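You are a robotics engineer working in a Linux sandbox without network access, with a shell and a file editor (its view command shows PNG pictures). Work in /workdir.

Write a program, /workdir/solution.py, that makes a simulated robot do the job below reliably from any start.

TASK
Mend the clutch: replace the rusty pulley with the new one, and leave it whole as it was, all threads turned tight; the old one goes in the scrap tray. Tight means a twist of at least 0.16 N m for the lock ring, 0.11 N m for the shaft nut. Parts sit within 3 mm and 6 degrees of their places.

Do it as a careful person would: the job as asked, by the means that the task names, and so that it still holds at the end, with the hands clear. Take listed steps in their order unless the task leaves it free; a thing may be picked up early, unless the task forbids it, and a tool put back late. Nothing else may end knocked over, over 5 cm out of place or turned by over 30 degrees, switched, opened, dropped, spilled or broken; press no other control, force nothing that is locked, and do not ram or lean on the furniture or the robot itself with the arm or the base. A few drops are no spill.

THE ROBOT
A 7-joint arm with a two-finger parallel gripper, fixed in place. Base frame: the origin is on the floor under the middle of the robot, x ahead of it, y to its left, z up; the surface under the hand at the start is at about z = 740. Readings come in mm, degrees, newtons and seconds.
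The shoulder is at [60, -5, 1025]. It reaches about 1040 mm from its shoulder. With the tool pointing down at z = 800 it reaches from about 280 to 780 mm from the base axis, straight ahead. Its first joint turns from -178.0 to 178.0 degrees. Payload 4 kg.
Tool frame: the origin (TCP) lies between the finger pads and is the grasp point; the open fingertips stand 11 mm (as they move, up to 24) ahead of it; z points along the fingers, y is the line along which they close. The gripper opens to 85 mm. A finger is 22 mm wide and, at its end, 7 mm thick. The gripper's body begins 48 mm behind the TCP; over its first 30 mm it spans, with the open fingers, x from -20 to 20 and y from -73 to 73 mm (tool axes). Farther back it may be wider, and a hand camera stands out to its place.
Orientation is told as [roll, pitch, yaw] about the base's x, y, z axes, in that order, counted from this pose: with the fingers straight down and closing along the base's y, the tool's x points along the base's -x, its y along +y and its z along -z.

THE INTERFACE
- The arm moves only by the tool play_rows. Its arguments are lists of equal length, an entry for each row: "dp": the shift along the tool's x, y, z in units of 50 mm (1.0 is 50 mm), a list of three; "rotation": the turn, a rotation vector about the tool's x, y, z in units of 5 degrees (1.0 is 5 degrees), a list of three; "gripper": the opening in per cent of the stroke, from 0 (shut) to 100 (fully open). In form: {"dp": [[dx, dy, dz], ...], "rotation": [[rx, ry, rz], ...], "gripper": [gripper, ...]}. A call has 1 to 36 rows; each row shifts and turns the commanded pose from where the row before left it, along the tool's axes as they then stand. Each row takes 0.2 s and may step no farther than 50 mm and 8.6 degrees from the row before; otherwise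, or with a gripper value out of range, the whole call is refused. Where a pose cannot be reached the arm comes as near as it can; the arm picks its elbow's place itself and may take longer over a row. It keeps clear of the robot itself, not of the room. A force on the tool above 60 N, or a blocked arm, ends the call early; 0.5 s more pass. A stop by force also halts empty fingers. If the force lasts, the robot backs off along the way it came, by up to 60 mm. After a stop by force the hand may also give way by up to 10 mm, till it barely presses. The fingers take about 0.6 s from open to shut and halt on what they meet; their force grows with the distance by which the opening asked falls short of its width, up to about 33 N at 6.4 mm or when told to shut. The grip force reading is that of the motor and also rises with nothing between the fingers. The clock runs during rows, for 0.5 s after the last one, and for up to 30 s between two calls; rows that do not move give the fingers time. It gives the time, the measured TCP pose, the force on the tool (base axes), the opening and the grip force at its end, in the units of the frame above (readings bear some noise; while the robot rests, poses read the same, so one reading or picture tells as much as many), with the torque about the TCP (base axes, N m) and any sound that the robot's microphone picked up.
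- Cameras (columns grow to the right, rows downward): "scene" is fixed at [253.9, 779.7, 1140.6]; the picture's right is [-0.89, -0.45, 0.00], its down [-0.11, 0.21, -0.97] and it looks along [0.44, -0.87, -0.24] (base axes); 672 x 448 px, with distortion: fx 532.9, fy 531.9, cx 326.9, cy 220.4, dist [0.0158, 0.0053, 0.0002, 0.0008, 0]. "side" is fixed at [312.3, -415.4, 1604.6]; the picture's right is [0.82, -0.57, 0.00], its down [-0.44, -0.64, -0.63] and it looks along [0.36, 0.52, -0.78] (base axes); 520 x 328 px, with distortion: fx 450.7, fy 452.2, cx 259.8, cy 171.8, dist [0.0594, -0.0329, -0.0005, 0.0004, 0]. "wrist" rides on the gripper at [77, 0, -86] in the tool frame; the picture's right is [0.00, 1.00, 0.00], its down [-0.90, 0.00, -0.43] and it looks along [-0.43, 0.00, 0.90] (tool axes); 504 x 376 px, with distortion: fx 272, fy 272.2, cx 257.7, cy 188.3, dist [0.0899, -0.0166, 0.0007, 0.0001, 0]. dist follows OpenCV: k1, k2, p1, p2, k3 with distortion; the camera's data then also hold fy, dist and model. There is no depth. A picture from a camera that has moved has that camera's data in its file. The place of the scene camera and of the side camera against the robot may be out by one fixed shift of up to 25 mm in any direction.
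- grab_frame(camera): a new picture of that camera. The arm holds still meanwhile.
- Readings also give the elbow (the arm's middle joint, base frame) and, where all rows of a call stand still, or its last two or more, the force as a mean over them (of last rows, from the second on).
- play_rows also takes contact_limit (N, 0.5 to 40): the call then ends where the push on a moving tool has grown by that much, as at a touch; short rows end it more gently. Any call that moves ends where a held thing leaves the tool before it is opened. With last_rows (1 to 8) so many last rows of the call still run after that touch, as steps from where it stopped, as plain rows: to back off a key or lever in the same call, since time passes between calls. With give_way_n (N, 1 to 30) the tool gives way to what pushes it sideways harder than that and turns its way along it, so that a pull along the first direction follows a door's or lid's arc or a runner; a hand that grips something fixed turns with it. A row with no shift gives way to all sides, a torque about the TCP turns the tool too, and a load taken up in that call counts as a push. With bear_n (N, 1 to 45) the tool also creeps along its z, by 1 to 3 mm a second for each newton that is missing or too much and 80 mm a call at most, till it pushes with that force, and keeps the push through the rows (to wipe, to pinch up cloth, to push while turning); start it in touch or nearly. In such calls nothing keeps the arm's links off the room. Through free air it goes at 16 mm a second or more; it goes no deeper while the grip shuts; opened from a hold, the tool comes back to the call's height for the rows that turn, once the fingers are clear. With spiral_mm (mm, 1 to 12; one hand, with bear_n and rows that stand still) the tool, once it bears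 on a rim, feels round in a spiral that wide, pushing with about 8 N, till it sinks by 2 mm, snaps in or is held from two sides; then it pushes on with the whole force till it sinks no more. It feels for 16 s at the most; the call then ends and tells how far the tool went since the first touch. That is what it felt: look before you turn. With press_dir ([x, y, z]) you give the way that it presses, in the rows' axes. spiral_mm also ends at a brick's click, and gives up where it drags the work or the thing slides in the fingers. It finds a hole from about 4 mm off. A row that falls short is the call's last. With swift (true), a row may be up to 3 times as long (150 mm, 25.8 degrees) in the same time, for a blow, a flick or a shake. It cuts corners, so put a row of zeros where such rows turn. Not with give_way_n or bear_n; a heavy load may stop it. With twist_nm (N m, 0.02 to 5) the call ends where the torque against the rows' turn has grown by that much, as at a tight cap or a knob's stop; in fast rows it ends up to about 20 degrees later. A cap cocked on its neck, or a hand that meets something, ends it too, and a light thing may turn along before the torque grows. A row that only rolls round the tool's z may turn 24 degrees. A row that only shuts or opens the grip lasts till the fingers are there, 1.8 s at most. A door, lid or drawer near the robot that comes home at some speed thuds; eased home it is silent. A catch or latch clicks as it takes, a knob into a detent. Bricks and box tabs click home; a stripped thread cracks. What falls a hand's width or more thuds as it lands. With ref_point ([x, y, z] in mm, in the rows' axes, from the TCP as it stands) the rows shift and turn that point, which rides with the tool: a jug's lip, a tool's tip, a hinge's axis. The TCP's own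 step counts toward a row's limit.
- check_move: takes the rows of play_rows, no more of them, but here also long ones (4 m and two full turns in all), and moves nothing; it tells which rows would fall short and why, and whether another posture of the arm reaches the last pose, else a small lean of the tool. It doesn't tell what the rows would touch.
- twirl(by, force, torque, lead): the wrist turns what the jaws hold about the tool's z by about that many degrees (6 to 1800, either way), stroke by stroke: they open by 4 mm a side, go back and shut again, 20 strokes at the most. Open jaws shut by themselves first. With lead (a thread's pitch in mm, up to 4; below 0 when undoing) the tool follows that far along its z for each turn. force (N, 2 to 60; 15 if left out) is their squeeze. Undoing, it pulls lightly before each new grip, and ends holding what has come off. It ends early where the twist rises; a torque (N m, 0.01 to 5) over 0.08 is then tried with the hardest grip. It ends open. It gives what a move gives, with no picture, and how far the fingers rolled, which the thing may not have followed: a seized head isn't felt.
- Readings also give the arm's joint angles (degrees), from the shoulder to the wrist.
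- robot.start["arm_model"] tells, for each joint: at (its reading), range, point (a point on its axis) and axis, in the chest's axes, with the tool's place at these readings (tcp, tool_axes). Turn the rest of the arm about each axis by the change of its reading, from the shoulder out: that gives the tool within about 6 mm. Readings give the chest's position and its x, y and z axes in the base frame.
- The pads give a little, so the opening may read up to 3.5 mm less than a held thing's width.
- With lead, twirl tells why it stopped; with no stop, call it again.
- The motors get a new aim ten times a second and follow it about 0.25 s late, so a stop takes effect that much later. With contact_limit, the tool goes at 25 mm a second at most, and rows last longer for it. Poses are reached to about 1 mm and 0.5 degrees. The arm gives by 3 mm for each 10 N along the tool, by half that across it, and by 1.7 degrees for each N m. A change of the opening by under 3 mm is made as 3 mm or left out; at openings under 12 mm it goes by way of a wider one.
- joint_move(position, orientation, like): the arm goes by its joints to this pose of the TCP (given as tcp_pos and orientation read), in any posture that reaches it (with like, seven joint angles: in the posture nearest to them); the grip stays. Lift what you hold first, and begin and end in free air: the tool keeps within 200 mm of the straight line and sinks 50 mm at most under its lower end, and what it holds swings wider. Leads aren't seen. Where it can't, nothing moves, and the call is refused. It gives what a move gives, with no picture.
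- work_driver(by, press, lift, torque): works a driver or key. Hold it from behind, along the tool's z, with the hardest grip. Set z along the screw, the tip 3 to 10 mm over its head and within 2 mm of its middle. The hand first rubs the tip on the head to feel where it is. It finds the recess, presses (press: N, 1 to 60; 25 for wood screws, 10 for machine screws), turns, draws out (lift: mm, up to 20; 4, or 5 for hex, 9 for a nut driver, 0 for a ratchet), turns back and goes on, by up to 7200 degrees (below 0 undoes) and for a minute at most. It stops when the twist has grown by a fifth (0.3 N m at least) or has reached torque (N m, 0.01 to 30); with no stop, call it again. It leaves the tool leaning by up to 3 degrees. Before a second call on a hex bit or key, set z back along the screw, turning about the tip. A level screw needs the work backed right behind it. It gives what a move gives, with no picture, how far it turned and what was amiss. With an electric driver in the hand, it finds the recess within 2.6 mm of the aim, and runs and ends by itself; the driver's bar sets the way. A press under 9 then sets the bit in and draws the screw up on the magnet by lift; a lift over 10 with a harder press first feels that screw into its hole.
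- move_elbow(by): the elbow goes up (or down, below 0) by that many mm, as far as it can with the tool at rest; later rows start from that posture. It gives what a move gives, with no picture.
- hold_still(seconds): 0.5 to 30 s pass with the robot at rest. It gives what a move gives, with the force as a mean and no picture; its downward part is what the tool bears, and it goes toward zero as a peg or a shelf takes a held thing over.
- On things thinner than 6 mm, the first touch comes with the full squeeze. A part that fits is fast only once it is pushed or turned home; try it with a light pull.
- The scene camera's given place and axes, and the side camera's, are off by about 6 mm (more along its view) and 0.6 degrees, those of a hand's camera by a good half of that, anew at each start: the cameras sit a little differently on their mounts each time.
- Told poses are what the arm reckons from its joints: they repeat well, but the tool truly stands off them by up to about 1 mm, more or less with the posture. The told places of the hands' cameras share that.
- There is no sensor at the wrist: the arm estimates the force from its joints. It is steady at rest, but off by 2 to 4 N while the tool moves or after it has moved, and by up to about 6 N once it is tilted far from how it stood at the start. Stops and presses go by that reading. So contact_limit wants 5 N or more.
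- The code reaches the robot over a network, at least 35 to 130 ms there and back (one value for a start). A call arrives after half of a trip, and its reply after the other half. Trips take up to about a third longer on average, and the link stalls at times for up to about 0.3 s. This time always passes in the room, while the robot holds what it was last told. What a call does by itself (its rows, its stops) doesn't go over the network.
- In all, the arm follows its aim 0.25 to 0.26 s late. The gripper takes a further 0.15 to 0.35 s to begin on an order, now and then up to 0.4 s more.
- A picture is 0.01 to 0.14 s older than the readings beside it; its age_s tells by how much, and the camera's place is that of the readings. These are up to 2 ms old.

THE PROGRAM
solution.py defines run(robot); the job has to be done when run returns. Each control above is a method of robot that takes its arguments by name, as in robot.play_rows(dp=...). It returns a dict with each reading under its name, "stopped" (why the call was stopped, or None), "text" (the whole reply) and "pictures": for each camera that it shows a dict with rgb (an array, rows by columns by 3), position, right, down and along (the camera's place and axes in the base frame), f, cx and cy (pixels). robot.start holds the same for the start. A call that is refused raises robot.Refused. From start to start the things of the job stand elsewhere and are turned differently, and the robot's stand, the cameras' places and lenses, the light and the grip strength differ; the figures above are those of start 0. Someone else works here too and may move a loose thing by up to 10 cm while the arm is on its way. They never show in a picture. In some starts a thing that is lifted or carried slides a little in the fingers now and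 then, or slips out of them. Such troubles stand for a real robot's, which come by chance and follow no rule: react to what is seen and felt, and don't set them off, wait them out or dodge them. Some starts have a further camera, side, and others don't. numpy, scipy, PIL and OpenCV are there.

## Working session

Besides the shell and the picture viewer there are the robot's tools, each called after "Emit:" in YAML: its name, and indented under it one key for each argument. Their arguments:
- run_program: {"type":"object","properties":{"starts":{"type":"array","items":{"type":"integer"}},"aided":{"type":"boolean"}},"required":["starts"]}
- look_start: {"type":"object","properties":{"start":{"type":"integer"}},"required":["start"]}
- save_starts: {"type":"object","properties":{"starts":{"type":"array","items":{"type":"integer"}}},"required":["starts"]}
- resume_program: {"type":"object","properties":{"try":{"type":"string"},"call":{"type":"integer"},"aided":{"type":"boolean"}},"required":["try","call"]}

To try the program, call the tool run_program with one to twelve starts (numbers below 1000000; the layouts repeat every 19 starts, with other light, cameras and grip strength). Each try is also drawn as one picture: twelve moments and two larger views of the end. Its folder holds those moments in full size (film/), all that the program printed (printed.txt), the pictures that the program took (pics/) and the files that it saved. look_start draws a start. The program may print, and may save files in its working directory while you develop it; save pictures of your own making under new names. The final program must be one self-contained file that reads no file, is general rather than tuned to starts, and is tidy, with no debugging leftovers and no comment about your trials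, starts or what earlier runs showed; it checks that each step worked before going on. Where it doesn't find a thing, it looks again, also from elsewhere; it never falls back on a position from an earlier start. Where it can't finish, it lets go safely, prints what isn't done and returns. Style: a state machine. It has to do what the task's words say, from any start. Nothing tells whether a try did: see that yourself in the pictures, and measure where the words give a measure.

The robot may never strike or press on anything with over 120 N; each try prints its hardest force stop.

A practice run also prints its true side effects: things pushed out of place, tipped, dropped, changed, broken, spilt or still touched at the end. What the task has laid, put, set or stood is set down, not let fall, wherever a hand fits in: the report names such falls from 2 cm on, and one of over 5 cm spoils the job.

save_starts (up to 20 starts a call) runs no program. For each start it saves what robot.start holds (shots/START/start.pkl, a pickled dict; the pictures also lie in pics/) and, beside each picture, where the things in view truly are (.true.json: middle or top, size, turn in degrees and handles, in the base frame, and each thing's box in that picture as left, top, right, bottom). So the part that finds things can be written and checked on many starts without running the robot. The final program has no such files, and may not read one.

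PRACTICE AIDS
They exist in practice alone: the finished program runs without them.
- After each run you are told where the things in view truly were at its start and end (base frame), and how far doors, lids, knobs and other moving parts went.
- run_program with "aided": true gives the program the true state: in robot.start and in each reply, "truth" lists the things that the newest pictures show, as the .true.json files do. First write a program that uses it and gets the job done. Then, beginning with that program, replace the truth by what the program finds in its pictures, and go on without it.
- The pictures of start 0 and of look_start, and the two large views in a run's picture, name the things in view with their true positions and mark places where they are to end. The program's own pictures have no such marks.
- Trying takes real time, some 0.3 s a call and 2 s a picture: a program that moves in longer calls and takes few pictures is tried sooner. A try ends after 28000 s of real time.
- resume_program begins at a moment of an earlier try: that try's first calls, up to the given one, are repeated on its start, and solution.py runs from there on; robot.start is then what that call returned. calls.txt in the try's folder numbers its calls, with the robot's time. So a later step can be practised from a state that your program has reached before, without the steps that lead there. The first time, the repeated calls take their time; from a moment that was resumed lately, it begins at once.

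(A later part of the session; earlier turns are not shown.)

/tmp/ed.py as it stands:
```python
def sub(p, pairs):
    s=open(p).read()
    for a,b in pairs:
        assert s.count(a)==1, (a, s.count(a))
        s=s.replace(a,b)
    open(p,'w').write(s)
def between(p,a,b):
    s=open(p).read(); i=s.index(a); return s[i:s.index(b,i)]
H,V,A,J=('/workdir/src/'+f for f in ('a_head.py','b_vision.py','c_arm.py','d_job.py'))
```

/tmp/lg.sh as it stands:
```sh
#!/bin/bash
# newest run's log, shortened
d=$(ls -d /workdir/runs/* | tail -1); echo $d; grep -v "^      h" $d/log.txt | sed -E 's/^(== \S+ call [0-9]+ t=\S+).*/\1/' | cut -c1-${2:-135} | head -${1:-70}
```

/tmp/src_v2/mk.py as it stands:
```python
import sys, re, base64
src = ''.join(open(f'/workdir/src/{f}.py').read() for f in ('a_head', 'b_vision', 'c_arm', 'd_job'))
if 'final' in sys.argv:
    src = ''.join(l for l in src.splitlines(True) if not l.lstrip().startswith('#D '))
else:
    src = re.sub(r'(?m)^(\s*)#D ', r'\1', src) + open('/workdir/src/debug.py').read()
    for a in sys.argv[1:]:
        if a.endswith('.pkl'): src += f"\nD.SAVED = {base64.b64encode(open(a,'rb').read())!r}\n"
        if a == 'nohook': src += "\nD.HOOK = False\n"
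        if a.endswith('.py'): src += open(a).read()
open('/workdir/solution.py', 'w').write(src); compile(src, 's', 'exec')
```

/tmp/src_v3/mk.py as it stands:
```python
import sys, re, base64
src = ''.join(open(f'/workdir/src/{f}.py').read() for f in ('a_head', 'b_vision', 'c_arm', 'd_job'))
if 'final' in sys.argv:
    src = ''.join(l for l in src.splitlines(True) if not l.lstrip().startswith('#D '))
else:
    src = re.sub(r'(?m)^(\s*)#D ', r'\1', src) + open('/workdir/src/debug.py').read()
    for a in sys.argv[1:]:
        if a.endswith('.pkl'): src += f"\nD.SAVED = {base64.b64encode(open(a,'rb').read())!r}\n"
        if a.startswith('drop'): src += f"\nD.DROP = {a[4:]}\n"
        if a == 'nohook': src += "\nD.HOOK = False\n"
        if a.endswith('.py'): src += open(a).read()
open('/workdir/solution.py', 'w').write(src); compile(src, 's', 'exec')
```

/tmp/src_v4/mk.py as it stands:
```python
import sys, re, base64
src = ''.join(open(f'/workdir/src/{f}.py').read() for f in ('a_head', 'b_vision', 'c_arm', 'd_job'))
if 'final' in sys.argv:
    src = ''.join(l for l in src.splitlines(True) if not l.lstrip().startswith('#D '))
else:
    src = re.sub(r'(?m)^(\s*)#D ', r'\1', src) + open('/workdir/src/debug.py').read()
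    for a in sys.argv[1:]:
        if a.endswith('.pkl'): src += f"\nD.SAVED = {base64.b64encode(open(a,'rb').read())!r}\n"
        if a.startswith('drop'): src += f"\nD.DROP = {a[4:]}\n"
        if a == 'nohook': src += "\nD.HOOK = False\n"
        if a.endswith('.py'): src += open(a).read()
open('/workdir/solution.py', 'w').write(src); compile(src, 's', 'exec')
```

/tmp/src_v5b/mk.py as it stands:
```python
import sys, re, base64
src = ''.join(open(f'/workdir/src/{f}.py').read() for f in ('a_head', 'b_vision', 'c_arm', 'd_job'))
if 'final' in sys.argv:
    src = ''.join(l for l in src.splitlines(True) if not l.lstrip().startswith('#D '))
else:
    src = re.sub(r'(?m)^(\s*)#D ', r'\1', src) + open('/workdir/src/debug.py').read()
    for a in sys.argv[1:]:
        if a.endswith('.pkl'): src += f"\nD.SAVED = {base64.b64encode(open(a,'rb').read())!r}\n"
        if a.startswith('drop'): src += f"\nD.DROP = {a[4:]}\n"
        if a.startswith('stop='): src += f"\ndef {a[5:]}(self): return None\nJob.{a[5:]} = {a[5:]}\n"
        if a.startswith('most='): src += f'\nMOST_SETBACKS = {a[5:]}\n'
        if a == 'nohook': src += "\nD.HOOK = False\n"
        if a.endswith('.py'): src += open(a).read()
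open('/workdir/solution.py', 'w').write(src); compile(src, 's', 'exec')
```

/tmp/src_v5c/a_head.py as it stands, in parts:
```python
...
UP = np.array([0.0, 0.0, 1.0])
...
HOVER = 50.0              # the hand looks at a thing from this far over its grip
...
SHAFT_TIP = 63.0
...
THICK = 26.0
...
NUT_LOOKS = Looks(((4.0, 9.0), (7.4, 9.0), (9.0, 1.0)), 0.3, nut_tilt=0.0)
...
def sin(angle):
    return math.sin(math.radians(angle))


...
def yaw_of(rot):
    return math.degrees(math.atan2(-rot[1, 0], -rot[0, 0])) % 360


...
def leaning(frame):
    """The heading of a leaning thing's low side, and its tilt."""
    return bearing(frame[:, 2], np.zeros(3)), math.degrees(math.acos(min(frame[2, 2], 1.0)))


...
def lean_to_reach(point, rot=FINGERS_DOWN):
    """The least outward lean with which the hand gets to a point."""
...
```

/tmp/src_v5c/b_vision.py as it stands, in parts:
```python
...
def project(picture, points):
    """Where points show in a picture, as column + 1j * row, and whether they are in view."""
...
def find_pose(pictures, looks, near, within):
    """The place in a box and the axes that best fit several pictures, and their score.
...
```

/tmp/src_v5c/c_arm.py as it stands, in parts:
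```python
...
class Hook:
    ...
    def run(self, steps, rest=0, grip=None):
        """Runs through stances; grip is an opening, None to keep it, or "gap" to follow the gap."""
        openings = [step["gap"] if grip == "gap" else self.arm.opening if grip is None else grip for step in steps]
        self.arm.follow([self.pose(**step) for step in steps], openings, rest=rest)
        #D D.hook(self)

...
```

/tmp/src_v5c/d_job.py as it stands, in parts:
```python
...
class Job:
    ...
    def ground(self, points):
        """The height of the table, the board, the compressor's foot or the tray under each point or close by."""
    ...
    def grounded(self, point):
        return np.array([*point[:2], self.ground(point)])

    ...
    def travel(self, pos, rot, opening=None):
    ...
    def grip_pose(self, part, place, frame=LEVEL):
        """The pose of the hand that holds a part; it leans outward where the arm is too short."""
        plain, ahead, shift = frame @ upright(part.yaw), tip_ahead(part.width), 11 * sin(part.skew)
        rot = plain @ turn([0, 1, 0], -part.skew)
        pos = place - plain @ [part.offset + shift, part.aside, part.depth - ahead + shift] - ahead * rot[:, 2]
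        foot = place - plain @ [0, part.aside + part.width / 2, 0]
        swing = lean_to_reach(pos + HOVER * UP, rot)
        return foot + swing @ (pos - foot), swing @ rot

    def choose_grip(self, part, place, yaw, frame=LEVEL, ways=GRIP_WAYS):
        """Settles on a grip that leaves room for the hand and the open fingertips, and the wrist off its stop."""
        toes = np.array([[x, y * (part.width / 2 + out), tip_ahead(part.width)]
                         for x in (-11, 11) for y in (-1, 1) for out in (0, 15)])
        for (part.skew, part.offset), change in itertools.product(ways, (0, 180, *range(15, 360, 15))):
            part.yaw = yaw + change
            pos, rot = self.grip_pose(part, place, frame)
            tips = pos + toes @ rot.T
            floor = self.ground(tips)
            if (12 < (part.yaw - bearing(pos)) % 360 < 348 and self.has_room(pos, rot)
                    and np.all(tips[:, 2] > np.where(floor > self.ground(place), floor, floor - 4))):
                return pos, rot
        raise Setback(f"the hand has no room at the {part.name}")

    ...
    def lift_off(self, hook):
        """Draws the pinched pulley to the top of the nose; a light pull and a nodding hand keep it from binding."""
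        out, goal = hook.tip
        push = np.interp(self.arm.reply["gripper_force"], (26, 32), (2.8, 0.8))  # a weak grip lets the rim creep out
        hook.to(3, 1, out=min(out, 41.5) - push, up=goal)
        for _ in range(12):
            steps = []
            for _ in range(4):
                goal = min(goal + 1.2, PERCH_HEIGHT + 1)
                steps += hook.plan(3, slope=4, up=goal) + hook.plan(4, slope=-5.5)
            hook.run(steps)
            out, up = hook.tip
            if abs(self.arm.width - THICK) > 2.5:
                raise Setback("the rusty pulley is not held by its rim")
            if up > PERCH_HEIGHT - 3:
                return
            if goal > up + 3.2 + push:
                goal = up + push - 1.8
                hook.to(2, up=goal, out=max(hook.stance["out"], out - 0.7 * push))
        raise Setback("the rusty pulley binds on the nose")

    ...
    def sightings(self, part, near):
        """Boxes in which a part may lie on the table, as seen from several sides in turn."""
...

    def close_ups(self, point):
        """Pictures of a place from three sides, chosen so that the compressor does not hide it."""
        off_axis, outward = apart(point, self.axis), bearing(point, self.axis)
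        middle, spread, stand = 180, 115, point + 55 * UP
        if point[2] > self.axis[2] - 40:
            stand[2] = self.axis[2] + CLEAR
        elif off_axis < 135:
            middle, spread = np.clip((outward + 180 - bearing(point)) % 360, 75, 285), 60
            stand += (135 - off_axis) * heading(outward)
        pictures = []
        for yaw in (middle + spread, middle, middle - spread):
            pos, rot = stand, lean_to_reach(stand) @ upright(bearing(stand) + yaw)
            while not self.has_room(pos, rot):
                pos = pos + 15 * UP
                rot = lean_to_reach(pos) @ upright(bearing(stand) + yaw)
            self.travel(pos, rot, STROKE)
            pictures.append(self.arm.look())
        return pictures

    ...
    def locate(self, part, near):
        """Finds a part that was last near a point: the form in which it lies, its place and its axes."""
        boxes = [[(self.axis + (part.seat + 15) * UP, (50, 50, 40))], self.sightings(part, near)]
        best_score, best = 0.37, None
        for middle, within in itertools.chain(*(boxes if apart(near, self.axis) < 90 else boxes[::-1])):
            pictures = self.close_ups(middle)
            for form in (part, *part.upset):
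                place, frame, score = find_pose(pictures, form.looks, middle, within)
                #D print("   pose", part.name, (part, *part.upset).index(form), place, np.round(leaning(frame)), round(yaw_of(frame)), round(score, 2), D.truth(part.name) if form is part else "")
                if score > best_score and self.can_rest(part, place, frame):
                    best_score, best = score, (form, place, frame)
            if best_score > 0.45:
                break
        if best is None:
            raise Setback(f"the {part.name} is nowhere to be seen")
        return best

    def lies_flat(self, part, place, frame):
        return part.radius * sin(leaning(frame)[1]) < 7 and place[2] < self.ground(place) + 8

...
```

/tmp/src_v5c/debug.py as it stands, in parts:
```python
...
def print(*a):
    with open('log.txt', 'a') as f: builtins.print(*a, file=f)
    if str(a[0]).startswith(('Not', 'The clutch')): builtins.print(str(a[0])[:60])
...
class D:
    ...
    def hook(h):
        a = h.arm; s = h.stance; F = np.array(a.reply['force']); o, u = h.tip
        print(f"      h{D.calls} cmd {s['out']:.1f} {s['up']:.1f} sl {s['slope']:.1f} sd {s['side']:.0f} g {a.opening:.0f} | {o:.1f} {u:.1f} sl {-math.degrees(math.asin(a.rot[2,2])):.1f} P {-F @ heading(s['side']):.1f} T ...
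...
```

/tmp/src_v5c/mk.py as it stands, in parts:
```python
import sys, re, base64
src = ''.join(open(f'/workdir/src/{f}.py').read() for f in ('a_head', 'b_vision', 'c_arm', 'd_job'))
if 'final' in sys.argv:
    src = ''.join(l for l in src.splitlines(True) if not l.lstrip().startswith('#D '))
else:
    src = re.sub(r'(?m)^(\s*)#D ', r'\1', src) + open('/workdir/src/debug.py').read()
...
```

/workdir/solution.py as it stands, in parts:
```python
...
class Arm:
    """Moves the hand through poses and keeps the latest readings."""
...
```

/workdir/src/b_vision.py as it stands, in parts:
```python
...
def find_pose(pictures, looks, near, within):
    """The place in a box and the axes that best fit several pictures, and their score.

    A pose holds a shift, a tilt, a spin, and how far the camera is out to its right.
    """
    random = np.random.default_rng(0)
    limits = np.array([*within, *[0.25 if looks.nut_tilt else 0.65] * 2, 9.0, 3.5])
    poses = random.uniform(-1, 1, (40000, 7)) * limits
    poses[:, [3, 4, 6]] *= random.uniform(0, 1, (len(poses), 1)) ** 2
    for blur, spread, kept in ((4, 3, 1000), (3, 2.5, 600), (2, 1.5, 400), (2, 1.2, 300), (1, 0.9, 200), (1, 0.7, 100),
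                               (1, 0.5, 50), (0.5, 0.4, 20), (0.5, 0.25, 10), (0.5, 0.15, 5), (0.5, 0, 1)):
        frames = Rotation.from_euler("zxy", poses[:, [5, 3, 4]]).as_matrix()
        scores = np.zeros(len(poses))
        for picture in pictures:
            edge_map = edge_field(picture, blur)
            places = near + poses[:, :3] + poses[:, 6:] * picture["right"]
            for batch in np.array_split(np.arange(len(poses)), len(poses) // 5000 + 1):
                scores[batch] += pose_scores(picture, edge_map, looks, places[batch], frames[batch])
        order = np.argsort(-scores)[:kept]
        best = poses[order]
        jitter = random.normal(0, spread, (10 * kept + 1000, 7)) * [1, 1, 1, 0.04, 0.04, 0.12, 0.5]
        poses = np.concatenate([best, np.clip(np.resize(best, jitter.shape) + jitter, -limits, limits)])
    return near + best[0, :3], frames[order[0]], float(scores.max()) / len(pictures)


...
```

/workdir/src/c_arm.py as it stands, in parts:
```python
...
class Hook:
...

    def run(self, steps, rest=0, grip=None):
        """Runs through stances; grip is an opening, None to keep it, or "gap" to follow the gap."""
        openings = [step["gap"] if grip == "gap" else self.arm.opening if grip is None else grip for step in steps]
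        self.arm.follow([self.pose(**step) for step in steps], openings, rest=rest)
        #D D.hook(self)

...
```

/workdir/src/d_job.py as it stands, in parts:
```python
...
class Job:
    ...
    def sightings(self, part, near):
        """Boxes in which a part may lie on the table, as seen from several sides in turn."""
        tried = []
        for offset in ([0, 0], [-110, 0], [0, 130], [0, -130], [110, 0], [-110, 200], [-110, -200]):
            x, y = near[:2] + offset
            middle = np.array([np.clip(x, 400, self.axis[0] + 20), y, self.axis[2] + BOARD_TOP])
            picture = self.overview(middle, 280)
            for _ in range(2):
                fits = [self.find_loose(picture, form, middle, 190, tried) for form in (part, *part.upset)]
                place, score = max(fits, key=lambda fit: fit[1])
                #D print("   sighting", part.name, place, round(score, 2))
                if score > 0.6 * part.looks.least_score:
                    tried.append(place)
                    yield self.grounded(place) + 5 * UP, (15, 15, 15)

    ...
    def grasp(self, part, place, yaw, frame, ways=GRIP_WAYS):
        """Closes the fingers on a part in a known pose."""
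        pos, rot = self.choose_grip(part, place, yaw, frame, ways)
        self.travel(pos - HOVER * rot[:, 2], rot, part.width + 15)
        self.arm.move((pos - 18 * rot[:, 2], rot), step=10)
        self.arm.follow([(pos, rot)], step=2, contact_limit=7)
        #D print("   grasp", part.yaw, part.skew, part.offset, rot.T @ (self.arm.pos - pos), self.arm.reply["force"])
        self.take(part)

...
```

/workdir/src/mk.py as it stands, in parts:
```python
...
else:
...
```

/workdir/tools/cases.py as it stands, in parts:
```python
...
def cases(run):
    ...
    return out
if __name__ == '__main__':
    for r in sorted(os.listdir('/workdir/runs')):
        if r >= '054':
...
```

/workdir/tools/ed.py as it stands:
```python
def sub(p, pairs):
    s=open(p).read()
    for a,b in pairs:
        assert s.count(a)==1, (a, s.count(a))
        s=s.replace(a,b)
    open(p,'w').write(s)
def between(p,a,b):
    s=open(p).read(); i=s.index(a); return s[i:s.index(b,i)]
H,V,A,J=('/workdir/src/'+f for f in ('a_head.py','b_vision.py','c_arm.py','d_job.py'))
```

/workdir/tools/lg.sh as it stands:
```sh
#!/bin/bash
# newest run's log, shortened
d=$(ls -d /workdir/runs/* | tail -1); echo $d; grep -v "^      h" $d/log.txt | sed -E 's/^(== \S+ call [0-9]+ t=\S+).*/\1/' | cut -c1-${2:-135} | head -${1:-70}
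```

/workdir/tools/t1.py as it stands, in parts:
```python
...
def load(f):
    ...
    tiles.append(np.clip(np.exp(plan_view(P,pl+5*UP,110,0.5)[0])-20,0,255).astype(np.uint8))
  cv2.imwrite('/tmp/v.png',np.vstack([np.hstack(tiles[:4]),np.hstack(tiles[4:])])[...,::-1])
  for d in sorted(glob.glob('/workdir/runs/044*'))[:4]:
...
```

```bash
cd /workdir; cat > /tmp/e7.py <<'EOF'
exec(open('/tmp/ed.py').read())
sub(J, [('''        boxes = [[(self.axis + (part.seat + 15) * UP, (50, 50, 40))], self.sightings(part, near)]
        best_score, best = 0.37, None
''', '''        low, high = min(part.seat, THICK) - 5, SHAFT_TIP + 8
        boxes = [[(self.axis + (low + high) / 2 * UP, (50, 50, (high - low) / 2))], self.sightings(part, near)]
        best_score, best = 0.42, None
'''), ("if best_score > 0.45:", "if best_score > 0.48:"),
("pictures = self.close_ups(middle)", "pictures = self.close_ups(middle, 46 + 1.2 * part.radius)"),
("    def close_ups(self, point):", "    def close_ups(self, point, height):"),
("180, 115, point + 55 * UP", "180, 115, point + height * UP"),
("return part.radius * sin(leaning(frame)[1]) < 7 and place[2] < self.ground(place) + 8", "return part.radius * sin(leaning(frame)[1]) < 4 and place[2] < self.ground(place) + 4.5"),
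("            hook.run(steps)\n", "            hook.run(steps, contact_limit=35)\n"),
])
sub(A, [("    def run(self, steps, rest=0, grip=None):", "    def run(self, steps, rest=0, grip=None, **options):"),
        ("for step in steps], openings, rest=rest)", "for step in steps], openings, rest=rest, **options)")])
EOF
python3 /tmp/e7.py; cat > /tmp/w7.py <<'EOF'
exec(open('/workdir/tools/cases.py').read().split("if __name__ == '__main__':\n    for r")[0])
C = [c for c in cases('075_start6') if c['on'] and c['name'].startswith('sha')]
print(len(C)); c = C[0]
ps = [load(f)[0] for f in c['files']]
for t in (0., 100., 180.):
    p, f, s = find_pose(ps, replace(NUT_LOOKS, nut_tilt=t), c['axis'] + 46 * UP, (50, 50, 25)); print(p, np.round(leaning(f)), round(s, 2))
p, f, s = find_pose(ps, replace(NUT_LOOKS, nut_tilt=100.), c['true'] - 8.4 * UP, (8, 8, 8)); print(p, np.round(leaning(f)), round(s, 2))
row = []
for P in ps:
    px, _ = project(P, c['true'][None]); x, y = int(px[0].real), int(px[0].imag)
    im = cv2.copyMakeBorder(P['rgb'], 60, 60, 60, 60, cv2.BORDER_CONSTANT)[y:y + 120, x:x + 120]
    row.append(cv2.resize(im, None, fx=2.5, fy=2.5, interpolation=cv2.INTER_CUBIC))
cv2.imwrite('/tmp/v.png', np.hstack(row)[..., ::-1])
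EOF
python3 /tmp/w7.py
```

```text
8
[661.7  30.9 894.7] [165.  15.] 0.38
[623.2  53.8 882.2] [142.  10.] 0.45
[655.5  29.5 898.5] [41. 19.] 0.33
[622.9  53.3 882.4] [126.  10.] 0.45
```

View /tmp/v.png

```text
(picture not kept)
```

```bash
cd /workdir; ls runs/075_start8 | grep '^s.*loosen'; python3 src/mk.py nohook runs/075_start4/s110_recover.pkl most=4 stop=remove_ring
```

```text
s102_loosen_pulley.pkl
s180_loosen_pulley.pkl
```

Emit:
resume_program:
  try: "075_start4"
  call: 110
  aided: true

```text
start 4: the program ran to its end; ended at 431 s after 28 calls; force stops 0; side effects: none; picture: runs/076_start4/film.png
truly, at the start (base frame, mm): new pulley middle [660.0, 114.0, 762.0], turned 131.0 degrees; drive plate middle [611.0, -120.0, 893.0], turned -90.0 degrees; shaft nut middle [611.0, -120.0, 911.0], turned -90.0 degrees; rusty pulley middle [611.0, -120.0, 866.0], turned -90.0 degrees; scrap tray top [631.0, -335.0, 753.0], turned -90.0 degrees; small compressor middle [611.0, -120.0, 833.0], turned -90.0 degrees
truly, at the end (base frame, mm): new pulley middle [660.0, 114.0, 762.0], turned 131.0 degrees; drive plate middle [363.0, -240.0, 753.0], turned 64.0 degrees; lock ring middle [611.0, -120.0, 884.0], turned -90.0 degrees; shaft nut middle [361.0, -115.0, 744.0], turned 30.0 degrees; rusty pulley middle [611.0, -120.0, 866.0], turned -90.0 degrees; scrap tray top [631.0, -335.0, 753.0], turned -90.0 degrees; clutch repair board middle [596.0, -120.0, 744.0], turned -90.0 degrees; small compressor middle [611.0, -120.0, 833.0], turned -90.0 degrees; scrap tray middle [631.0, -335.0, 763.0], turned -90.0 degrees
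```

```bash
/tmp/lg.sh 30 130; cd /workdir; python3 src/mk.py nohook runs/075_start5/s178_recover.pkl most=4 stop=fit_ring
```

```text
/workdir/runs/076_start4
== recover call 111 t=0
   sighting drive plate [ 429.5 -206.6  749.4] 0.5
   pose drive plate 0 [ 432.  -207.6  747.7] [177.   7.] 301 0.81 drive [429, -207, 760] y-90 t8
   pose drive plate 1 [ 424.6 -211.2  757.4] [39. 17.] 249 0.45 
   grasp 26.06925970136166 0 0 [-0.7  0.1  0.2] [-0.2, -0.8, 0.9]
   take drive plate [ 428.1 -207.1  785.2] 28.1 31.7
   lay error 1.1
   see drive plate [ 362.9 -239.8  740. ] 0.59
== remove_plate call 136 t=429.9
== remove_ring call 137 t=429.9
== give_up call 138 t=429.9
```

Emit:
resume_program:
  try: "075_start5"
  call: 178
  aided: true

```text
start 5: the program ran to its end; ended at 774 s after 72 calls; force stops 0; side effects: none; picture: runs/077_start5/film.png
truly, at the start (base frame, mm): new pulley middle [713.0, 305.0, 762.0], turned 126.0 degrees; drive plate middle [661.0, 80.0, 893.0], turned -90.0 degrees; shaft nut middle [661.0, 80.0, 911.0], turned -90.0 degrees; rusty pulley middle [661.0, 80.0, 866.0], turned -90.0 degrees; scrap tray top [681.0, -135.0, 753.0], turned -90.0 degrees
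truly, at the end (base frame, mm): new pulley middle [694.0, 184.0, 785.0], turned 103.0 degrees; drive plate middle [412.0, -44.0, 753.0], turned -90.0 degrees; lock ring middle [412.0, 205.0, 744.0], turned 151.0 degrees; shaft nut middle [411.0, 81.0, 744.0], turned 150.0 degrees; rusty pulley middle [688.0, -134.0, 766.0], turned -40.0 degrees; scrap tray top [681.0, -134.0, 753.0], turned -90.0 degrees; small compressor middle [661.0, 81.0, 833.0], turned -90.0 degrees; clutch repair board middle [646.0, 81.0, 744.0], turned -90.0 degrees; clutch leaflet middle [911.0, 80.0, 873.0], turned -90.0 degrees; scrap tray middle [681.0, -134.0, 763.0], turned -90.0 degrees
Not done:
```

```bash
/tmp/lg.sh 40 130
```

```text
/workdir/runs/077_start5
== recover call 179 t=0
   sighting new pulley [698.8 193.9 749.8] 0.52
   pose new pulley 0 [691.1 182.  769.8] [62. 26.] 116 0.78 new [695, 186, 784] y102 t31
   pose new pulley 1 [690.8 180.5 769.8] [64. 28.] 240 0.67 
Setback: the hand does not get to its goal.
== recover call 193 t=639.8
   sighting new pulley [697.7 193.2 749.8] 0.52
   pose new pulley 0 [691.6 181.9 769.8] [63. 26.] 232 0.78 new [695, 186, 784] y103 t31
   pose new pulley 1 [690.9 180.8 769.8] [62. 27.] 137 0.67 
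   grasp 152.86560479641076 0 0 [ -0.1  -1.4 -19.5] [-1.3, 1.5, -0.1]
   take new pulley [699.5 224.  806.4] 0.0 25.9
Setback: the new pulley is not gripped.
== recover call 212 t=684.8
   sighting new pulley [697.  191.7 749.8] 0.52
   pose new pulley 0 [690.5 180.  769.8] [64. 26.] 70 0.77 new [694, 184, 785] y103 t31
   pose new pulley 1 [690.3 178.8 769.8] [65. 28.] 332 0.66 
Setback: the hand does not get to its goal.
== recover call 228 t=724.8
   sighting new pulley [697.  191.9 749.8] 0.52
   pose new pulley 0 [690.6 180.  769.8] [64. 26.] 86 0.78 new [694, 184, 785] y103 t31
   pose new pulley 1 [690.2 178.6 769.8] [64. 29.] 111 0.67 
Setback: the hand does not get to its goal.
== give_up call 245 t=766.3
Not done: fitting the new pulley; screwing the lock ring tight; fitting the drive plate; screwing the shaft nut tight; the last ch
== give_up call 250 t=773.5
```

```bash
cd /workdir; cat > /tmp/e8.py <<'EOF'
exec(open('/tmp/ed.py').read())
sub(J, [("yield self.grounded(place) + 5 * UP, (15, 15, 15)", "yield self.grounded(place) + 0.3 * part.radius * UP, [12 + 0.35 * part.radius] * 3"),
("self.close_ups(middle, 46 + 1.2 * part.radius)", "self.close_ups(middle, 49 + 0.9 * part.radius)")])
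EOF
python3 /tmp/e8.py; python3 src/mk.py nohook runs/075_start5/s178_recover.pkl most=4 stop=fit_ring
```

```text
(no output)
```

Emit:
resume_program:
  try: "075_start5"
  call: 178
  aided: true

```text
start 5: the program ran to its end; ended at 769 s after 71 calls; force stops 0; side effects: none; picture: runs/078_start5/film.png
truly, at the start (base frame, mm): new pulley middle [713.0, 305.0, 762.0], turned 126.0 degrees; drive plate middle [661.0, 80.0, 893.0], turned -90.0 degrees; shaft nut middle [661.0, 80.0, 911.0], turned -90.0 degrees; rusty pulley middle [661.0, 80.0, 866.0], turned -90.0 degrees; scrap tray top [681.0, -135.0, 753.0], turned -90.0 degrees
truly, at the end (base frame, mm): new pulley middle [698.0, 186.0, 785.0], turned 106.0 degrees; drive plate middle [412.0, -44.0, 753.0], turned -90.0 degrees; lock ring middle [412.0, 205.0, 744.0], turned 151.0 degrees; shaft nut middle [411.0, 81.0, 744.0], turned 150.0 degrees; rusty pulley middle [688.0, -134.0, 766.0], turned -40.0 degrees; scrap tray top [681.0, -134.0, 753.0], turned -90.0 degrees; small compressor middle [661.0, 81.0, 833.0], turned -90.0 degrees; clutch repair board middle [646.0, 81.0, 744.0], turned -90.0 degrees; clutch leaflet middle [911.0, 80.0, 873.0], turned -90.0 degrees; scrap tray middle [681.0, -134.0, 763.0], turned -90.0 degrees
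Not done:
```

```bash
/tmp/lg.sh 30 130
```

```text
/workdir/runs/078_start5
== recover call 179 t=0
   sighting new pulley [698.8 194.  749.8] 0.53
   pose new pulley 0 [690.9 181.2 772.9] [64. 30.] 267 0.84 new [695, 186, 784] y102 t31
   pose new pulley 1 [690.3 180.1 771.7] [65. 32.] 344 0.69 
Setback: the hand does not get to its goal.
== recover call 193 t=637.7
   sighting new pulley [698.5 193.8 749.8] 0.52
   pose new pulley 0 [692.5 180.8 773. ] [66. 31.] 353 0.83 new [696, 186, 784] y104 t31
   pose new pulley 1 [691.9 179.7 771.7] [66. 32.] 113 0.69 
Setback: the hand does not get to its goal.
== recover call 210 t=679.4
   sighting new pulley [698.4 194.1 749.8] 0.52
   pose new pulley 0 [692.6 180.5 772.8] [67. 30.] 6 0.83 new [696, 186, 784] y104 t31
   pose new pulley 1 [692.  179.7 771.6] [64. 32.] 96 0.69 
Setback: the hand does not get to its goal.
== recover call 227 t=720.7
   sighting new pulley [699.8 193.8 749.8] 0.52
   pose new pulley 0 [693.6 180.8 773.1] [67. 31.] 89 0.84 new [697, 186, 784] y105 t31
   pose new pulley 1 [692.8 180.  771.9] [66. 31.] 97 0.69 
Setback: the hand does not get to its goal.
== give_up call 244 t=762.1
Not done: fitting the new pulley; screwing the lock ring tight; fitting the drive plate; screwing the shaft nut tight; the last ch
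== give_up call 249 t=769.1
```

```bash
cd /workdir; python3 src/mk.py nohook runs/075_start5/s178_recover.pkl most=2 stop=fit_ring; cat >> solution.py <<'EOF'
_m = Arm.move
def move(self, *poses, **k):
    try: _m(self, *poses, **k)
    except Setback:
        g, r = poses[-1]
        print('   MISS', g, self.pos, np.degrees(Rotation.from_matrix(self.rot @ r.T).as_rotvec()), r[:, 2], self.reply['joint angles'], self.reply['force'], self.reply['ft_torque'], self.width)
        self.robot.grab_frame(camera='scene'); self.robot.grab_frame(camera='wrist'); raise
Arm.move = move
EOF
```

```text
(no output)
```

Emit:
resume_program:
  try: "075_start5"
  call: 178
  aided: true

```text
start 5: the program ran to its end; ended at 686 s after 41 calls; force stops 0; side effects: none; picture: runs/079_start5/film.png
truly, at the start (base frame, mm): new pulley middle [713.0, 305.0, 762.0], turned 126.0 degrees; drive plate middle [661.0, 80.0, 893.0], turned -90.0 degrees; shaft nut middle [661.0, 80.0, 911.0], turned -90.0 degrees; rusty pulley middle [661.0, 80.0, 866.0], turned -90.0 degrees; scrap tray top [681.0, -135.0, 753.0], turned -90.0 degrees
truly, at the end (base frame, mm): new pulley middle [697.0, 186.0, 784.0], turned 105.0 degrees; drive plate middle [412.0, -44.0, 753.0], turned -90.0 degrees; lock ring middle [412.0, 205.0, 744.0], turned 151.0 degrees; shaft nut middle [411.0, 81.0, 744.0], turned 150.0 degrees; rusty pulley middle [688.0, -134.0, 766.0], turned -40.0 degrees; scrap tray top [681.0, -134.0, 753.0], turned -90.0 degrees; small compressor middle [661.0, 81.0, 833.0], turned -90.0 degrees; clutch repair board middle [646.0, 81.0, 744.0], turned -90.0 degrees; clutch leaflet middle [911.0, 80.0, 873.0], turned -90.0 degrees; scrap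 tray middle [681.0, -134.0, 763.0], turned -90.0 degrees
Not done:
```

```bash
/tmp/lg.sh 8 260; cd /workdir; d=$(ls -d runs/* | tail -1); ls $d/pics | grep png | head -20 | tr '\n' ' '
```

```text
/workdir/runs/079_start5
== recover call 179 t=0
   sighting new pulley [698.8 193.9 749.8] 0.53
   pose new pulley 0 [690.9 181.3 772.9] [63. 30.] 119 0.84 new [695, 186, 784] y102 t31
   pose new pulley 1 [690.4 180.4 771.4] [63. 31.] 177 0.69 
   MISS [695.8 221.7 803.1] [694.  224.1 808.1] [-0.3  0.2 -0.3] [ 0.1 -0.4 -0.9] [29.3, 69.2, 3.1, 35.0, 17.5, 82.6, -61.8] [-9.4, 5.1, 17.0] [-0.29, 0.5, -0.23] 54.5
Setback: the hand does not get to its goal.
== recover call 195 t=637.3
   sighting new pulley [698.4 193.9 749.8] 0.52
206_scene.png 207_scene.png 210_wrist.png 212_wrist.png 214_wrist.png 216_wrist.png 217_scene.png 221_scene.png 222_wrist.png 223_scene.png 229_wrist.png 231_wrist.png 233_wrist.png 235_wrist.png 236_scene.png 240_scene.png 241_wrist.png 242_scene.png 247_scene.png 
```

```bash
cd /workdir; python3 -c "
import cv2,numpy as np
d='runs/079_start5/pics/'
a=cv2.imread(d+'221_scene.png'); b=cv2.imread(d+'222_wrist.png'); print(a.shape,b.shape)
b=cv2.resize(b,None,fx=a.shape[0]/b.shape[0],fy=a.shape[0]/b.shape[0]); cv2.imwrite('/tmp/v.png',np.hstack([a,b]))"
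```

```text
(448, 672, 3) (376, 504, 3)
```

View /tmp/v.png

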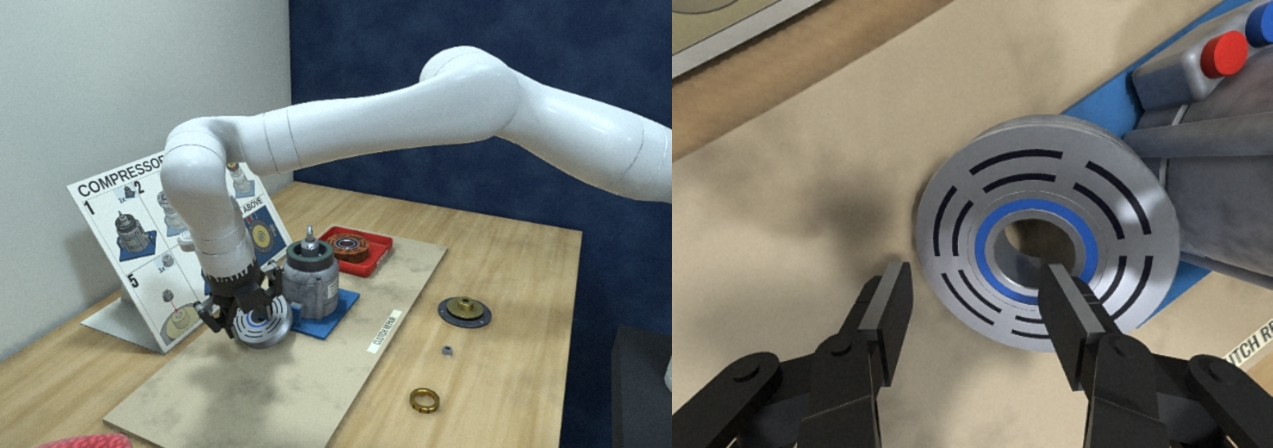

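```bash
cd /workdir; cat > /tmp/e9.py <<'EOF'
exec(open('/tmp/ed.py').read())
sub(J, [('''        self.travel(pos - HOVER * rot[:, 2], rot, part.width + 15)
        self.arm.move((pos - 18 * rot[:, 2], rot), step=10)
''', '''        self.travel(pos + HOVER * frame[:, 2], rot, part.width + 15)
        self.arm.move((pos + 20 * frame[:, 2], rot), step=10)
''')])
EOF
python3 /tmp/e9.py; python3 src/mk.py nohook runs/075_start5/s178_recover.pkl most=4 stop=fit_ring
```

```text
(no output)
```

Emit:
resume_program:
  try: "075_start5"
  call: 178
  aided: true

```text
start 5: the program ran to its end; ended at 766 s after 71 calls; force stops 0; side effects: none; picture: runs/080_start5/film.png
truly, at the start (base frame, mm): new pulley middle [713.0, 305.0, 762.0], turned 126.0 degrees; drive plate middle [661.0, 80.0, 893.0], turned -90.0 degrees; shaft nut middle [661.0, 80.0, 911.0], turned -90.0 degrees; rusty pulley middle [661.0, 80.0, 866.0], turned -90.0 degrees; scrap tray top [681.0, -135.0, 753.0], turned -90.0 degrees
truly, at the end (base frame, mm): new pulley middle [695.0, 186.0, 784.0], turned 102.0 degrees; drive plate middle [412.0, -44.0, 753.0], turned -90.0 degrees; lock ring middle [412.0, 205.0, 744.0], turned 151.0 degrees; shaft nut middle [411.0, 81.0, 744.0], turned 150.0 degrees; rusty pulley middle [688.0, -134.0, 766.0], turned -40.0 degrees; scrap tray top [681.0, -134.0, 753.0], turned -90.0 degrees; small compressor middle [661.0, 81.0, 833.0], turned -90.0 degrees; clutch repair board middle [646.0, 81.0, 744.0], turned -90.0 degrees; clutch leaflet middle [911.0, 80.0, 873.0], turned -90.0 degrees; scrap tray middle [681.0, -134.0, 763.0], turned -90.0 degrees
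Not done:
```

```bash
/tmp/lg.sh 30 130; cd /workdir;  python3 src/mk.py nohook runs/075_start6/s372_recover.pkl most=4
```

```text
/workdir/runs/080_start5
== recover call 179 t=0
   sighting new pulley [698.8 193.9 749.8] 0.53
   pose new pulley 0 [690.7 181.3 772.8] [63. 30.] 88 0.84 new [695, 186, 784] y102 t31
   pose new pulley 1 [690.2 180.3 771.4] [64. 31.] 239 0.69 
Setback: the hand does not get to its goal.
== recover call 193 t=637.2
   sighting new pulley [697.8 193.2 749.8] 0.52
   pose new pulley 0 [691.1 181.  772.8] [65. 30.] 326 0.83 new [695, 186, 784] y102 t31
   pose new pulley 1 [690.5 180.1 771.2] [64. 30.] 240 0.69 
Setback: the hand does not get to its goal.
== recover call 210 t=678.5
   sighting new pulley [697.8 193.6 749.8] 0.53
   pose new pulley 0 [690.8 180.9 772.6] [65. 30.] 69 0.83 new [695, 186, 784] y102 t31
   pose new pulley 1 [690.1 180.1 771.6] [64. 31.] 240 0.7 
Setback: the hand does not get to its goal.
== recover call 227 t=718.5
   sighting new pulley [697.1 193.5 749.8] 0.52
   pose new pulley 0 [690.6 180.9 772.6] [64. 30.] 159 0.84 new [695, 186, 784] y102 t31
   pose new pulley 1 [690.  179.8 771.4] [64. 31.] 223 0.69 
Setback: the hand does not get to its goal.
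== give_up call 244 t=757.9
Not done: fitting the new pulley; screwing the lock ring tight; fitting the drive plate; screwing the shaft nut tight; the last ch
== give_up call 249 t=766.0
```

Emit:
resume_program:
  try: "075_start6"
  call: 372
  aided: true

```text
start 6: the program ran to its end; ended at 2618 s after 497 calls; force stops 0; side effects: none; picture: runs/081_start6/film.png
truly, at the start (base frame, mm): new pulley middle [591.0, 187.0, 762.0], turned 126.0 degrees; drive plate middle [661.0, 30.0, 893.0], turned -90.0 degrees; shaft nut middle [661.0, 30.0, 911.0], turned -90.0 degrees; rusty pulley middle [661.0, 30.0, 866.0], turned -90.0 degrees; scrap tray top [681.0, -185.0, 753.0], turned -90.0 degrees
truly, at the end (base frame, mm): new pulley middle [662.0, 31.0, 866.0], turned 28.0 degrees; drive plate middle [661.0, 31.0, 893.0], turned -90.0 degrees; shaft nut middle [623.0, 54.0, 891.0], turned 123.0 degrees; rusty pulley middle [685.0, -187.0, 766.0], turned -35.0 degrees; scrap tray top [682.0, -184.0, 753.0], turned -90.0 degrees; scrap tray middle [682.0, -184.0, 763.0], turned -90.0 degrees; small compressor middle [662.0, 31.0, 833.0], turned -90.0 degrees; clutch repair board middle [646.0, 31.0, 744.0], turned -90.0 degrees; clutch leaflet middle [911.0, 30.0, 873.0], turned -90.0 degrees
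Not done:
```

```bash
/tmp/lg.sh 200 130 | grep -v "pose.* 0\.[0-3][0-9]*\b\|sighting" | head -40
```

```text
/workdir/runs/081_start6
== recover call 373 t=0
   pose shaft nut 0 [708.9  24.4 776.6] [-41.  21.] 93 0.52 shaft [623, 54, 891] y123 t90
   pose shaft nut 1 [711.2  23.  776.6] [-134.   20.] 18 0.44 
   pose shaft nut 2 [709.1  23.5 776.6] [-43.  19.] 154 0.56 
   pose shaft nut 0 [708.2  41.8 776.6] [-2. 21.] 80 0.47 shaft [623, 54, 891] y123 t90
   pose shaft nut 1 [711.6  41.8 776.6] [-134.   20.] 46 0.44 
   pose shaft nut 2 [709.2  41.9 776.6] [-8. 12.] 301 0.49 
Setback: the shaft nut is nowhere to be seen.
== recover call 490 t=1392.0
   pose shaft nut 0 [658.3  97.5 767.9] [68. 37.] 147 0.4 shaft [623, 54, 891] y123 t90
   pose shaft nut 0 [708.3  24.2 776.6] [-35.  24.] 156 0.51 shaft [623, 54, 891] y123 t90
   pose shaft nut 1 [711.9  21.7 776.6] [134.  20.] 321 0.44 
   pose shaft nut 2 [709.5  24.1 776.6] [-40.  18.] 79 0.55 
   pose shaft nut 0 [708.2  41.2 776.6] [-3. 20.] 317 0.51 shaft [623, 54, 891] y123 t90
   pose shaft nut 1 [710.7  41.6 776.6] [-134.   20.] 44 0.45 
   pose shaft nut 2 [709.1  41.2 776.6] [-6. 14.] 246 0.51 
Setback: the shaft nut is nowhere to be seen.
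== recover call 615 t=1795.1
   pose shaft nut 0 [658.4  97.7 769.4] [62. 42.] 149 0.41 shaft [623, 54, 891] y123 t90
   pose shaft nut 0 [708.1  22.  776.6] [-5. 23.] 282 0.52 shaft [623, 54, 891] y123 t90
   pose shaft nut 1 [711.4  23.1 776.6] [-134.   20.] 16 0.45 
   pose shaft nut 2 [709.1  23.6 776.6] [-42.  19.] 212 0.56 
   pose shaft nut 0 [707.3  41.8 776.6] [-2. 21.] 261 0.49 shaft [623, 54, 891] y123 t90
   pose shaft nut 1 [710.5  41.8 776.6] [-134.   20.] 45 0.45 
   pose shaft nut 2 [708.3  41.8 776.6] [-9. 14.] 184 0.51 
Setback: the shaft nut is nowhere to be seen.
== recover call 740 t=2199.8
```

```bash
cd /workdir; grep -A3 "== recover" runs/081_start6/log.txt | sed -E 's/^(== \S+ call [0-9]+ t=\S+).*/\1/' | cut -c1-110 | head -18
```

```text
== recover call 373 t=0
   pose shaft nut 0 [661.1  31.1 895.4] [-172.   10.] 94 0.39 shaft [623, 54, 891] y123 t90
   pose shaft nut 1 [623.5  53.9 881.5] [-49.   3.] 321 0.36 
   pose shaft nut 2 [661.5  26.6 899.2] [105.  11.] 50 0.33 
--
== recover call 490 t=1392.0
   pose shaft nut 0 [660.5  31.3 894.5] [-128.    7.] 334 0.38 shaft [623, 54, 891] y123 t90
   pose shaft nut 1 [627.7  54.7 883.8] [171.  14.] 48 0.33 
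   pose shaft nut 2 [662.1  26.8 899.2] [124.  12.] 236 0.33 
--
== recover call 615 t=1795.1
   pose shaft nut 0 [661.7  30.6 895.1] [156.  14.] 34 0.37 shaft [623, 54, 891] y123 t90
   pose shaft nut 1 [626.8  54.4 882. ] [166.  12.] 43 0.33 
   pose shaft nut 2 [661.5  31.4 893.5] [-140.   18.] 10 0.32 
--
== recover call 740 t=2199.8
   pose shaft nut 0 [662.8  33.9 897.3] [-137.   19.] 243 0.38 shaft [623, 54, 891] y123 t90
   pose shaft nut 1 [622.7  50.4 883.4] [73. 10.] 247 0.31 
```

```bash
cd /workdir; cat > /tmp/e10.py <<'EOF'
exec(open('/tmp/ed.py').read())
sub(V, [('''        jitter = random.normal(0, spread, (10 * kept + 1000, 7)) * [1, 1, 1, 0.04, 0.04, 0.12, 0.5]
''', '''        jitter = random.normal(0, spread, (10 * kept + 2000, 7)) * [1, 1, 1, 0.04, 0.04, 0.12, 0.5]
        jitter[::3, 5] = random.uniform(-math.pi, math.pi, len(jitter[::3]))
''')])
old = between(J, "        foot = place - plain @", "    def choose_grip")
new = '''        foot = place - plain @ [0, part.aside + part.width / 2, 0]
        swing = lean_to_reach(pos + HOVER * UP, rot)
        pad = pos + (ahead - 5) * rot[:, 2] - foot
        drift = plain[:, 0] * ((swing @ pad - pad) @ plain[:, 0])
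        return foot + swing @ (pos - foot) - drift, swing @ rot

'''
sub(J, [(old, new), ("self.arm.move((pos + 20 * frame[:, 2], rot), step=10)", "self.arm.move((pos + 27 * frame[:, 2], rot), step=10)")])
EOF
python3 /tmp/e10.py; cat > /tmp/w8.py <<'EOF'
import os, sys; os.environ['OMP_NUM_THREADS']='1'; os.environ['OPENBLAS_NUM_THREADS']='1'
exec(open('/workdir/tools/cases.py').read().split("if __name__ == '__main__':\n    for r")[0])
cv2.setNumThreads(1)
from multiprocessing import Pool
C = [c for r in ('081_start6', '075_start6', '065_start15') for c in cases(r) if c['on'] and c['name'].startswith('sha') and c['true'][2] > 850][:13]
def one(c):
    ps = [load(f)[0] for f in c['files']]; t = time.time()
    p, f, s = find_pose(ps, replace(NUT_LOOKS, nut_tilt=100.), c['axis'] + 46 * UP, (50, 50, 25))
    return np.round(p), np.round(leaning(f)), round(yaw_of(f)), round(s, 2), round(time.time() - t, 1)
if __name__ == '__main__':
    with Pool(2) as p:
        for x in p.map(one, C): print(*x)
EOF
python3 /tmp/w8.py
```

```text
[623.  53. 883.] [133.  11.] 143 0.45 2.6
[628.  55. 884.] [172.  14.] 49 0.33 2.7
[623.  53. 882.] [128.  10.] 142 0.47 2.8
[623.  54. 882.] [130.  11.] 142 0.48 2.7
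[658.  30. 901.] [-88.  14.] 76 0.29 2.6
[623.  54. 882.] [132.   8.] 141 0.47 2.7
[620.  55. 882.] [-24.  13.] 317 0.38 2.7
[620.  55. 882.] [-24.  14.] 318 0.38 2.9
[623.  54. 882.] [132.   9.] 142 0.46 2.6
[624.  54. 882.] [151.  11.] 141 0.46 2.6
[623.  55. 882.] [157.   6.] 141 0.46 2.8
[627.  53. 882.] [144.  16.] 53 0.32 2.9
[588.  86. 894.] [-136.    5.] 358 0.56 2.7
```

```bash
cd /workdir; python3 src/mk.py nohook runs/075_start5/s178_recover.pkl most=4 stop=fit_ring
```

```text
(no output)
```

Emit:
resume_program:
  try: "075_start5"
  call: 178
  aided: true

```text
start 5: the program ran to its end; ended at 794 s after 74 calls; force stops 0; side effects: none; picture: runs/082_start5/film.png
truly, at the start (base frame, mm): new pulley middle [713.0, 305.0, 762.0], turned 126.0 degrees; drive plate middle [661.0, 80.0, 893.0], turned -90.0 degrees; shaft nut middle [661.0, 80.0, 911.0], turned -90.0 degrees; rusty pulley middle [661.0, 80.0, 866.0], turned -90.0 degrees; scrap tray top [681.0, -135.0, 753.0], turned -90.0 degrees
truly, at the end (base frame, mm): new pulley middle [679.0, 189.0, 785.0], turned 88.0 degrees; drive plate middle [412.0, -44.0, 753.0], turned -90.0 degrees; lock ring middle [412.0, 205.0, 744.0], turned 151.0 degrees; shaft nut middle [411.0, 81.0, 744.0], turned 150.0 degrees; rusty pulley middle [688.0, -134.0, 766.0], turned -40.0 degrees; scrap tray top [681.0, -134.0, 753.0], turned -90.0 degrees; small compressor middle [661.0, 81.0, 833.0], turned -90.0 degrees; clutch repair board middle [646.0, 81.0, 744.0], turned -90.0 degrees; clutch leaflet middle [911.0, 80.0, 873.0], turned -90.0 degrees; scrap tray middle [681.0, -134.0, 763.0], turned -90.0 degrees
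Not done:
```

```bash
/tmp/lg.sh 30 130; cd /workdir;  python3 src/mk.py nohook runs/075_start6/s372_recover.pkl most=3
```

```text
/workdir/runs/082_start5
== recover call 179 t=0
   sighting new pulley [698.8 193.9 749.8] 0.53
   pose new pulley 0 [691.1 181.3 772.7] [65. 30.] 21 0.84 new [695, 186, 784] y102 t31
   pose new pulley 1 [690.4 180.2 771.4] [63. 31.] 60 0.7 
   grasp 154.74898276674014 0 0 [  4.5  -4.6 -17.8] [-1.1, 0.0, -1.4]
   take new pulley [708.2 219.7 815.9] 0.0 24.1
Setback: the new pulley is not gripped.
== recover call 194 t=642.7
   sighting new pulley [700.6 184.8 749.8] 0.55
   pose new pulley 0 [690.2 176.  773. ] [47. 30.] 329 0.83 new [696, 180, 785] y102 t31
   pose new pulley 1 [689.2 175.  771.1] [45. 31.] 302 0.71 
   grasp 136.92795471729735 0 0 [  2.7  -9.7 -26.8] [2.1, 2.0, 1.6]
   take new pulley [716.9 210.  809.6] 0.0 25.2
Setback: the new pulley is not gripped.
== recover call 211 t=686.9
   sighting new pulley [691.4 194.8 749.8] 0.52
   pose new pulley 0 [685.1 182.2 772.8] [63. 30.] 304 0.83 new [689, 187, 785] y94 t31
   pose new pulley 1 [684.4 181.4 771.7] [60. 31.] 323 0.69 
   grasp 152.6563653925881 0 0 [-0.8 -0.1  0.7] [0.6, 1.9, -1.0]
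   take new pulley [695.9 213.7 785.8] 40.7 30.6
Setback: the new pulley is not gripped.
== recover call 228 t=733.0
   sighting new pulley [682.4 194.7 749.8] 0.52
   pose new pulley 0 [678.5 181.1 773.5] [74. 31.] 221 0.83 new [682, 187, 785] y90 t32
   pose new pulley 1 [678.2 179.9 772.5] [75. 32.] 130 0.69 
   grasp 163.79819449376555 0 0 [  1.9  -1.7 -10.7] [-2.2, 0.3, -1.2]
   take new pulley [688.6 223.5 798.9] 35.6 31.3
   stop: stopped in row 4: the held thing left the tool; the commande [687.8 224.  811.4]
Setback: the new pulley has left the hand.
== give_up call 248 t=788.0
```

Emit:
resume_program:
  try: "075_start6"
  call: 372
  aided: true

```text
start 6: the program ran to its end; ended at 2239 s after 374 calls; force stops 0; side effects: none; picture: runs/083_start6/film.png
truly, at the start (base frame, mm): new pulley middle [591.0, 187.0, 762.0], turned 126.0 degrees; drive plate middle [661.0, 30.0, 893.0], turned -90.0 degrees; shaft nut middle [661.0, 30.0, 911.0], turned -90.0 degrees; rusty pulley middle [661.0, 30.0, 866.0], turned -90.0 degrees; scrap tray top [681.0, -185.0, 753.0], turned -90.0 degrees
truly, at the end (base frame, mm): new pulley middle [662.0, 31.0, 866.0], turned 28.0 degrees; drive plate middle [661.0, 31.0, 893.0], turned -90.0 degrees; shaft nut middle [623.0, 54.0, 891.0], turned 123.0 degrees; rusty pulley middle [685.0, -187.0, 766.0], turned -35.0 degrees; scrap tray top [682.0, -184.0, 753.0], turned -90.0 degrees; scrap tray middle [682.0, -184.0, 763.0], turned -90.0 degrees; small compressor middle [662.0, 31.0, 833.0], turned -90.0 degrees; clutch repair board middle [646.0, 31.0, 744.0], turned -90.0 degrees; clutch leaflet middle [911.0, 30.0, 873.0], turned -90.0 degrees
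Not done:
```

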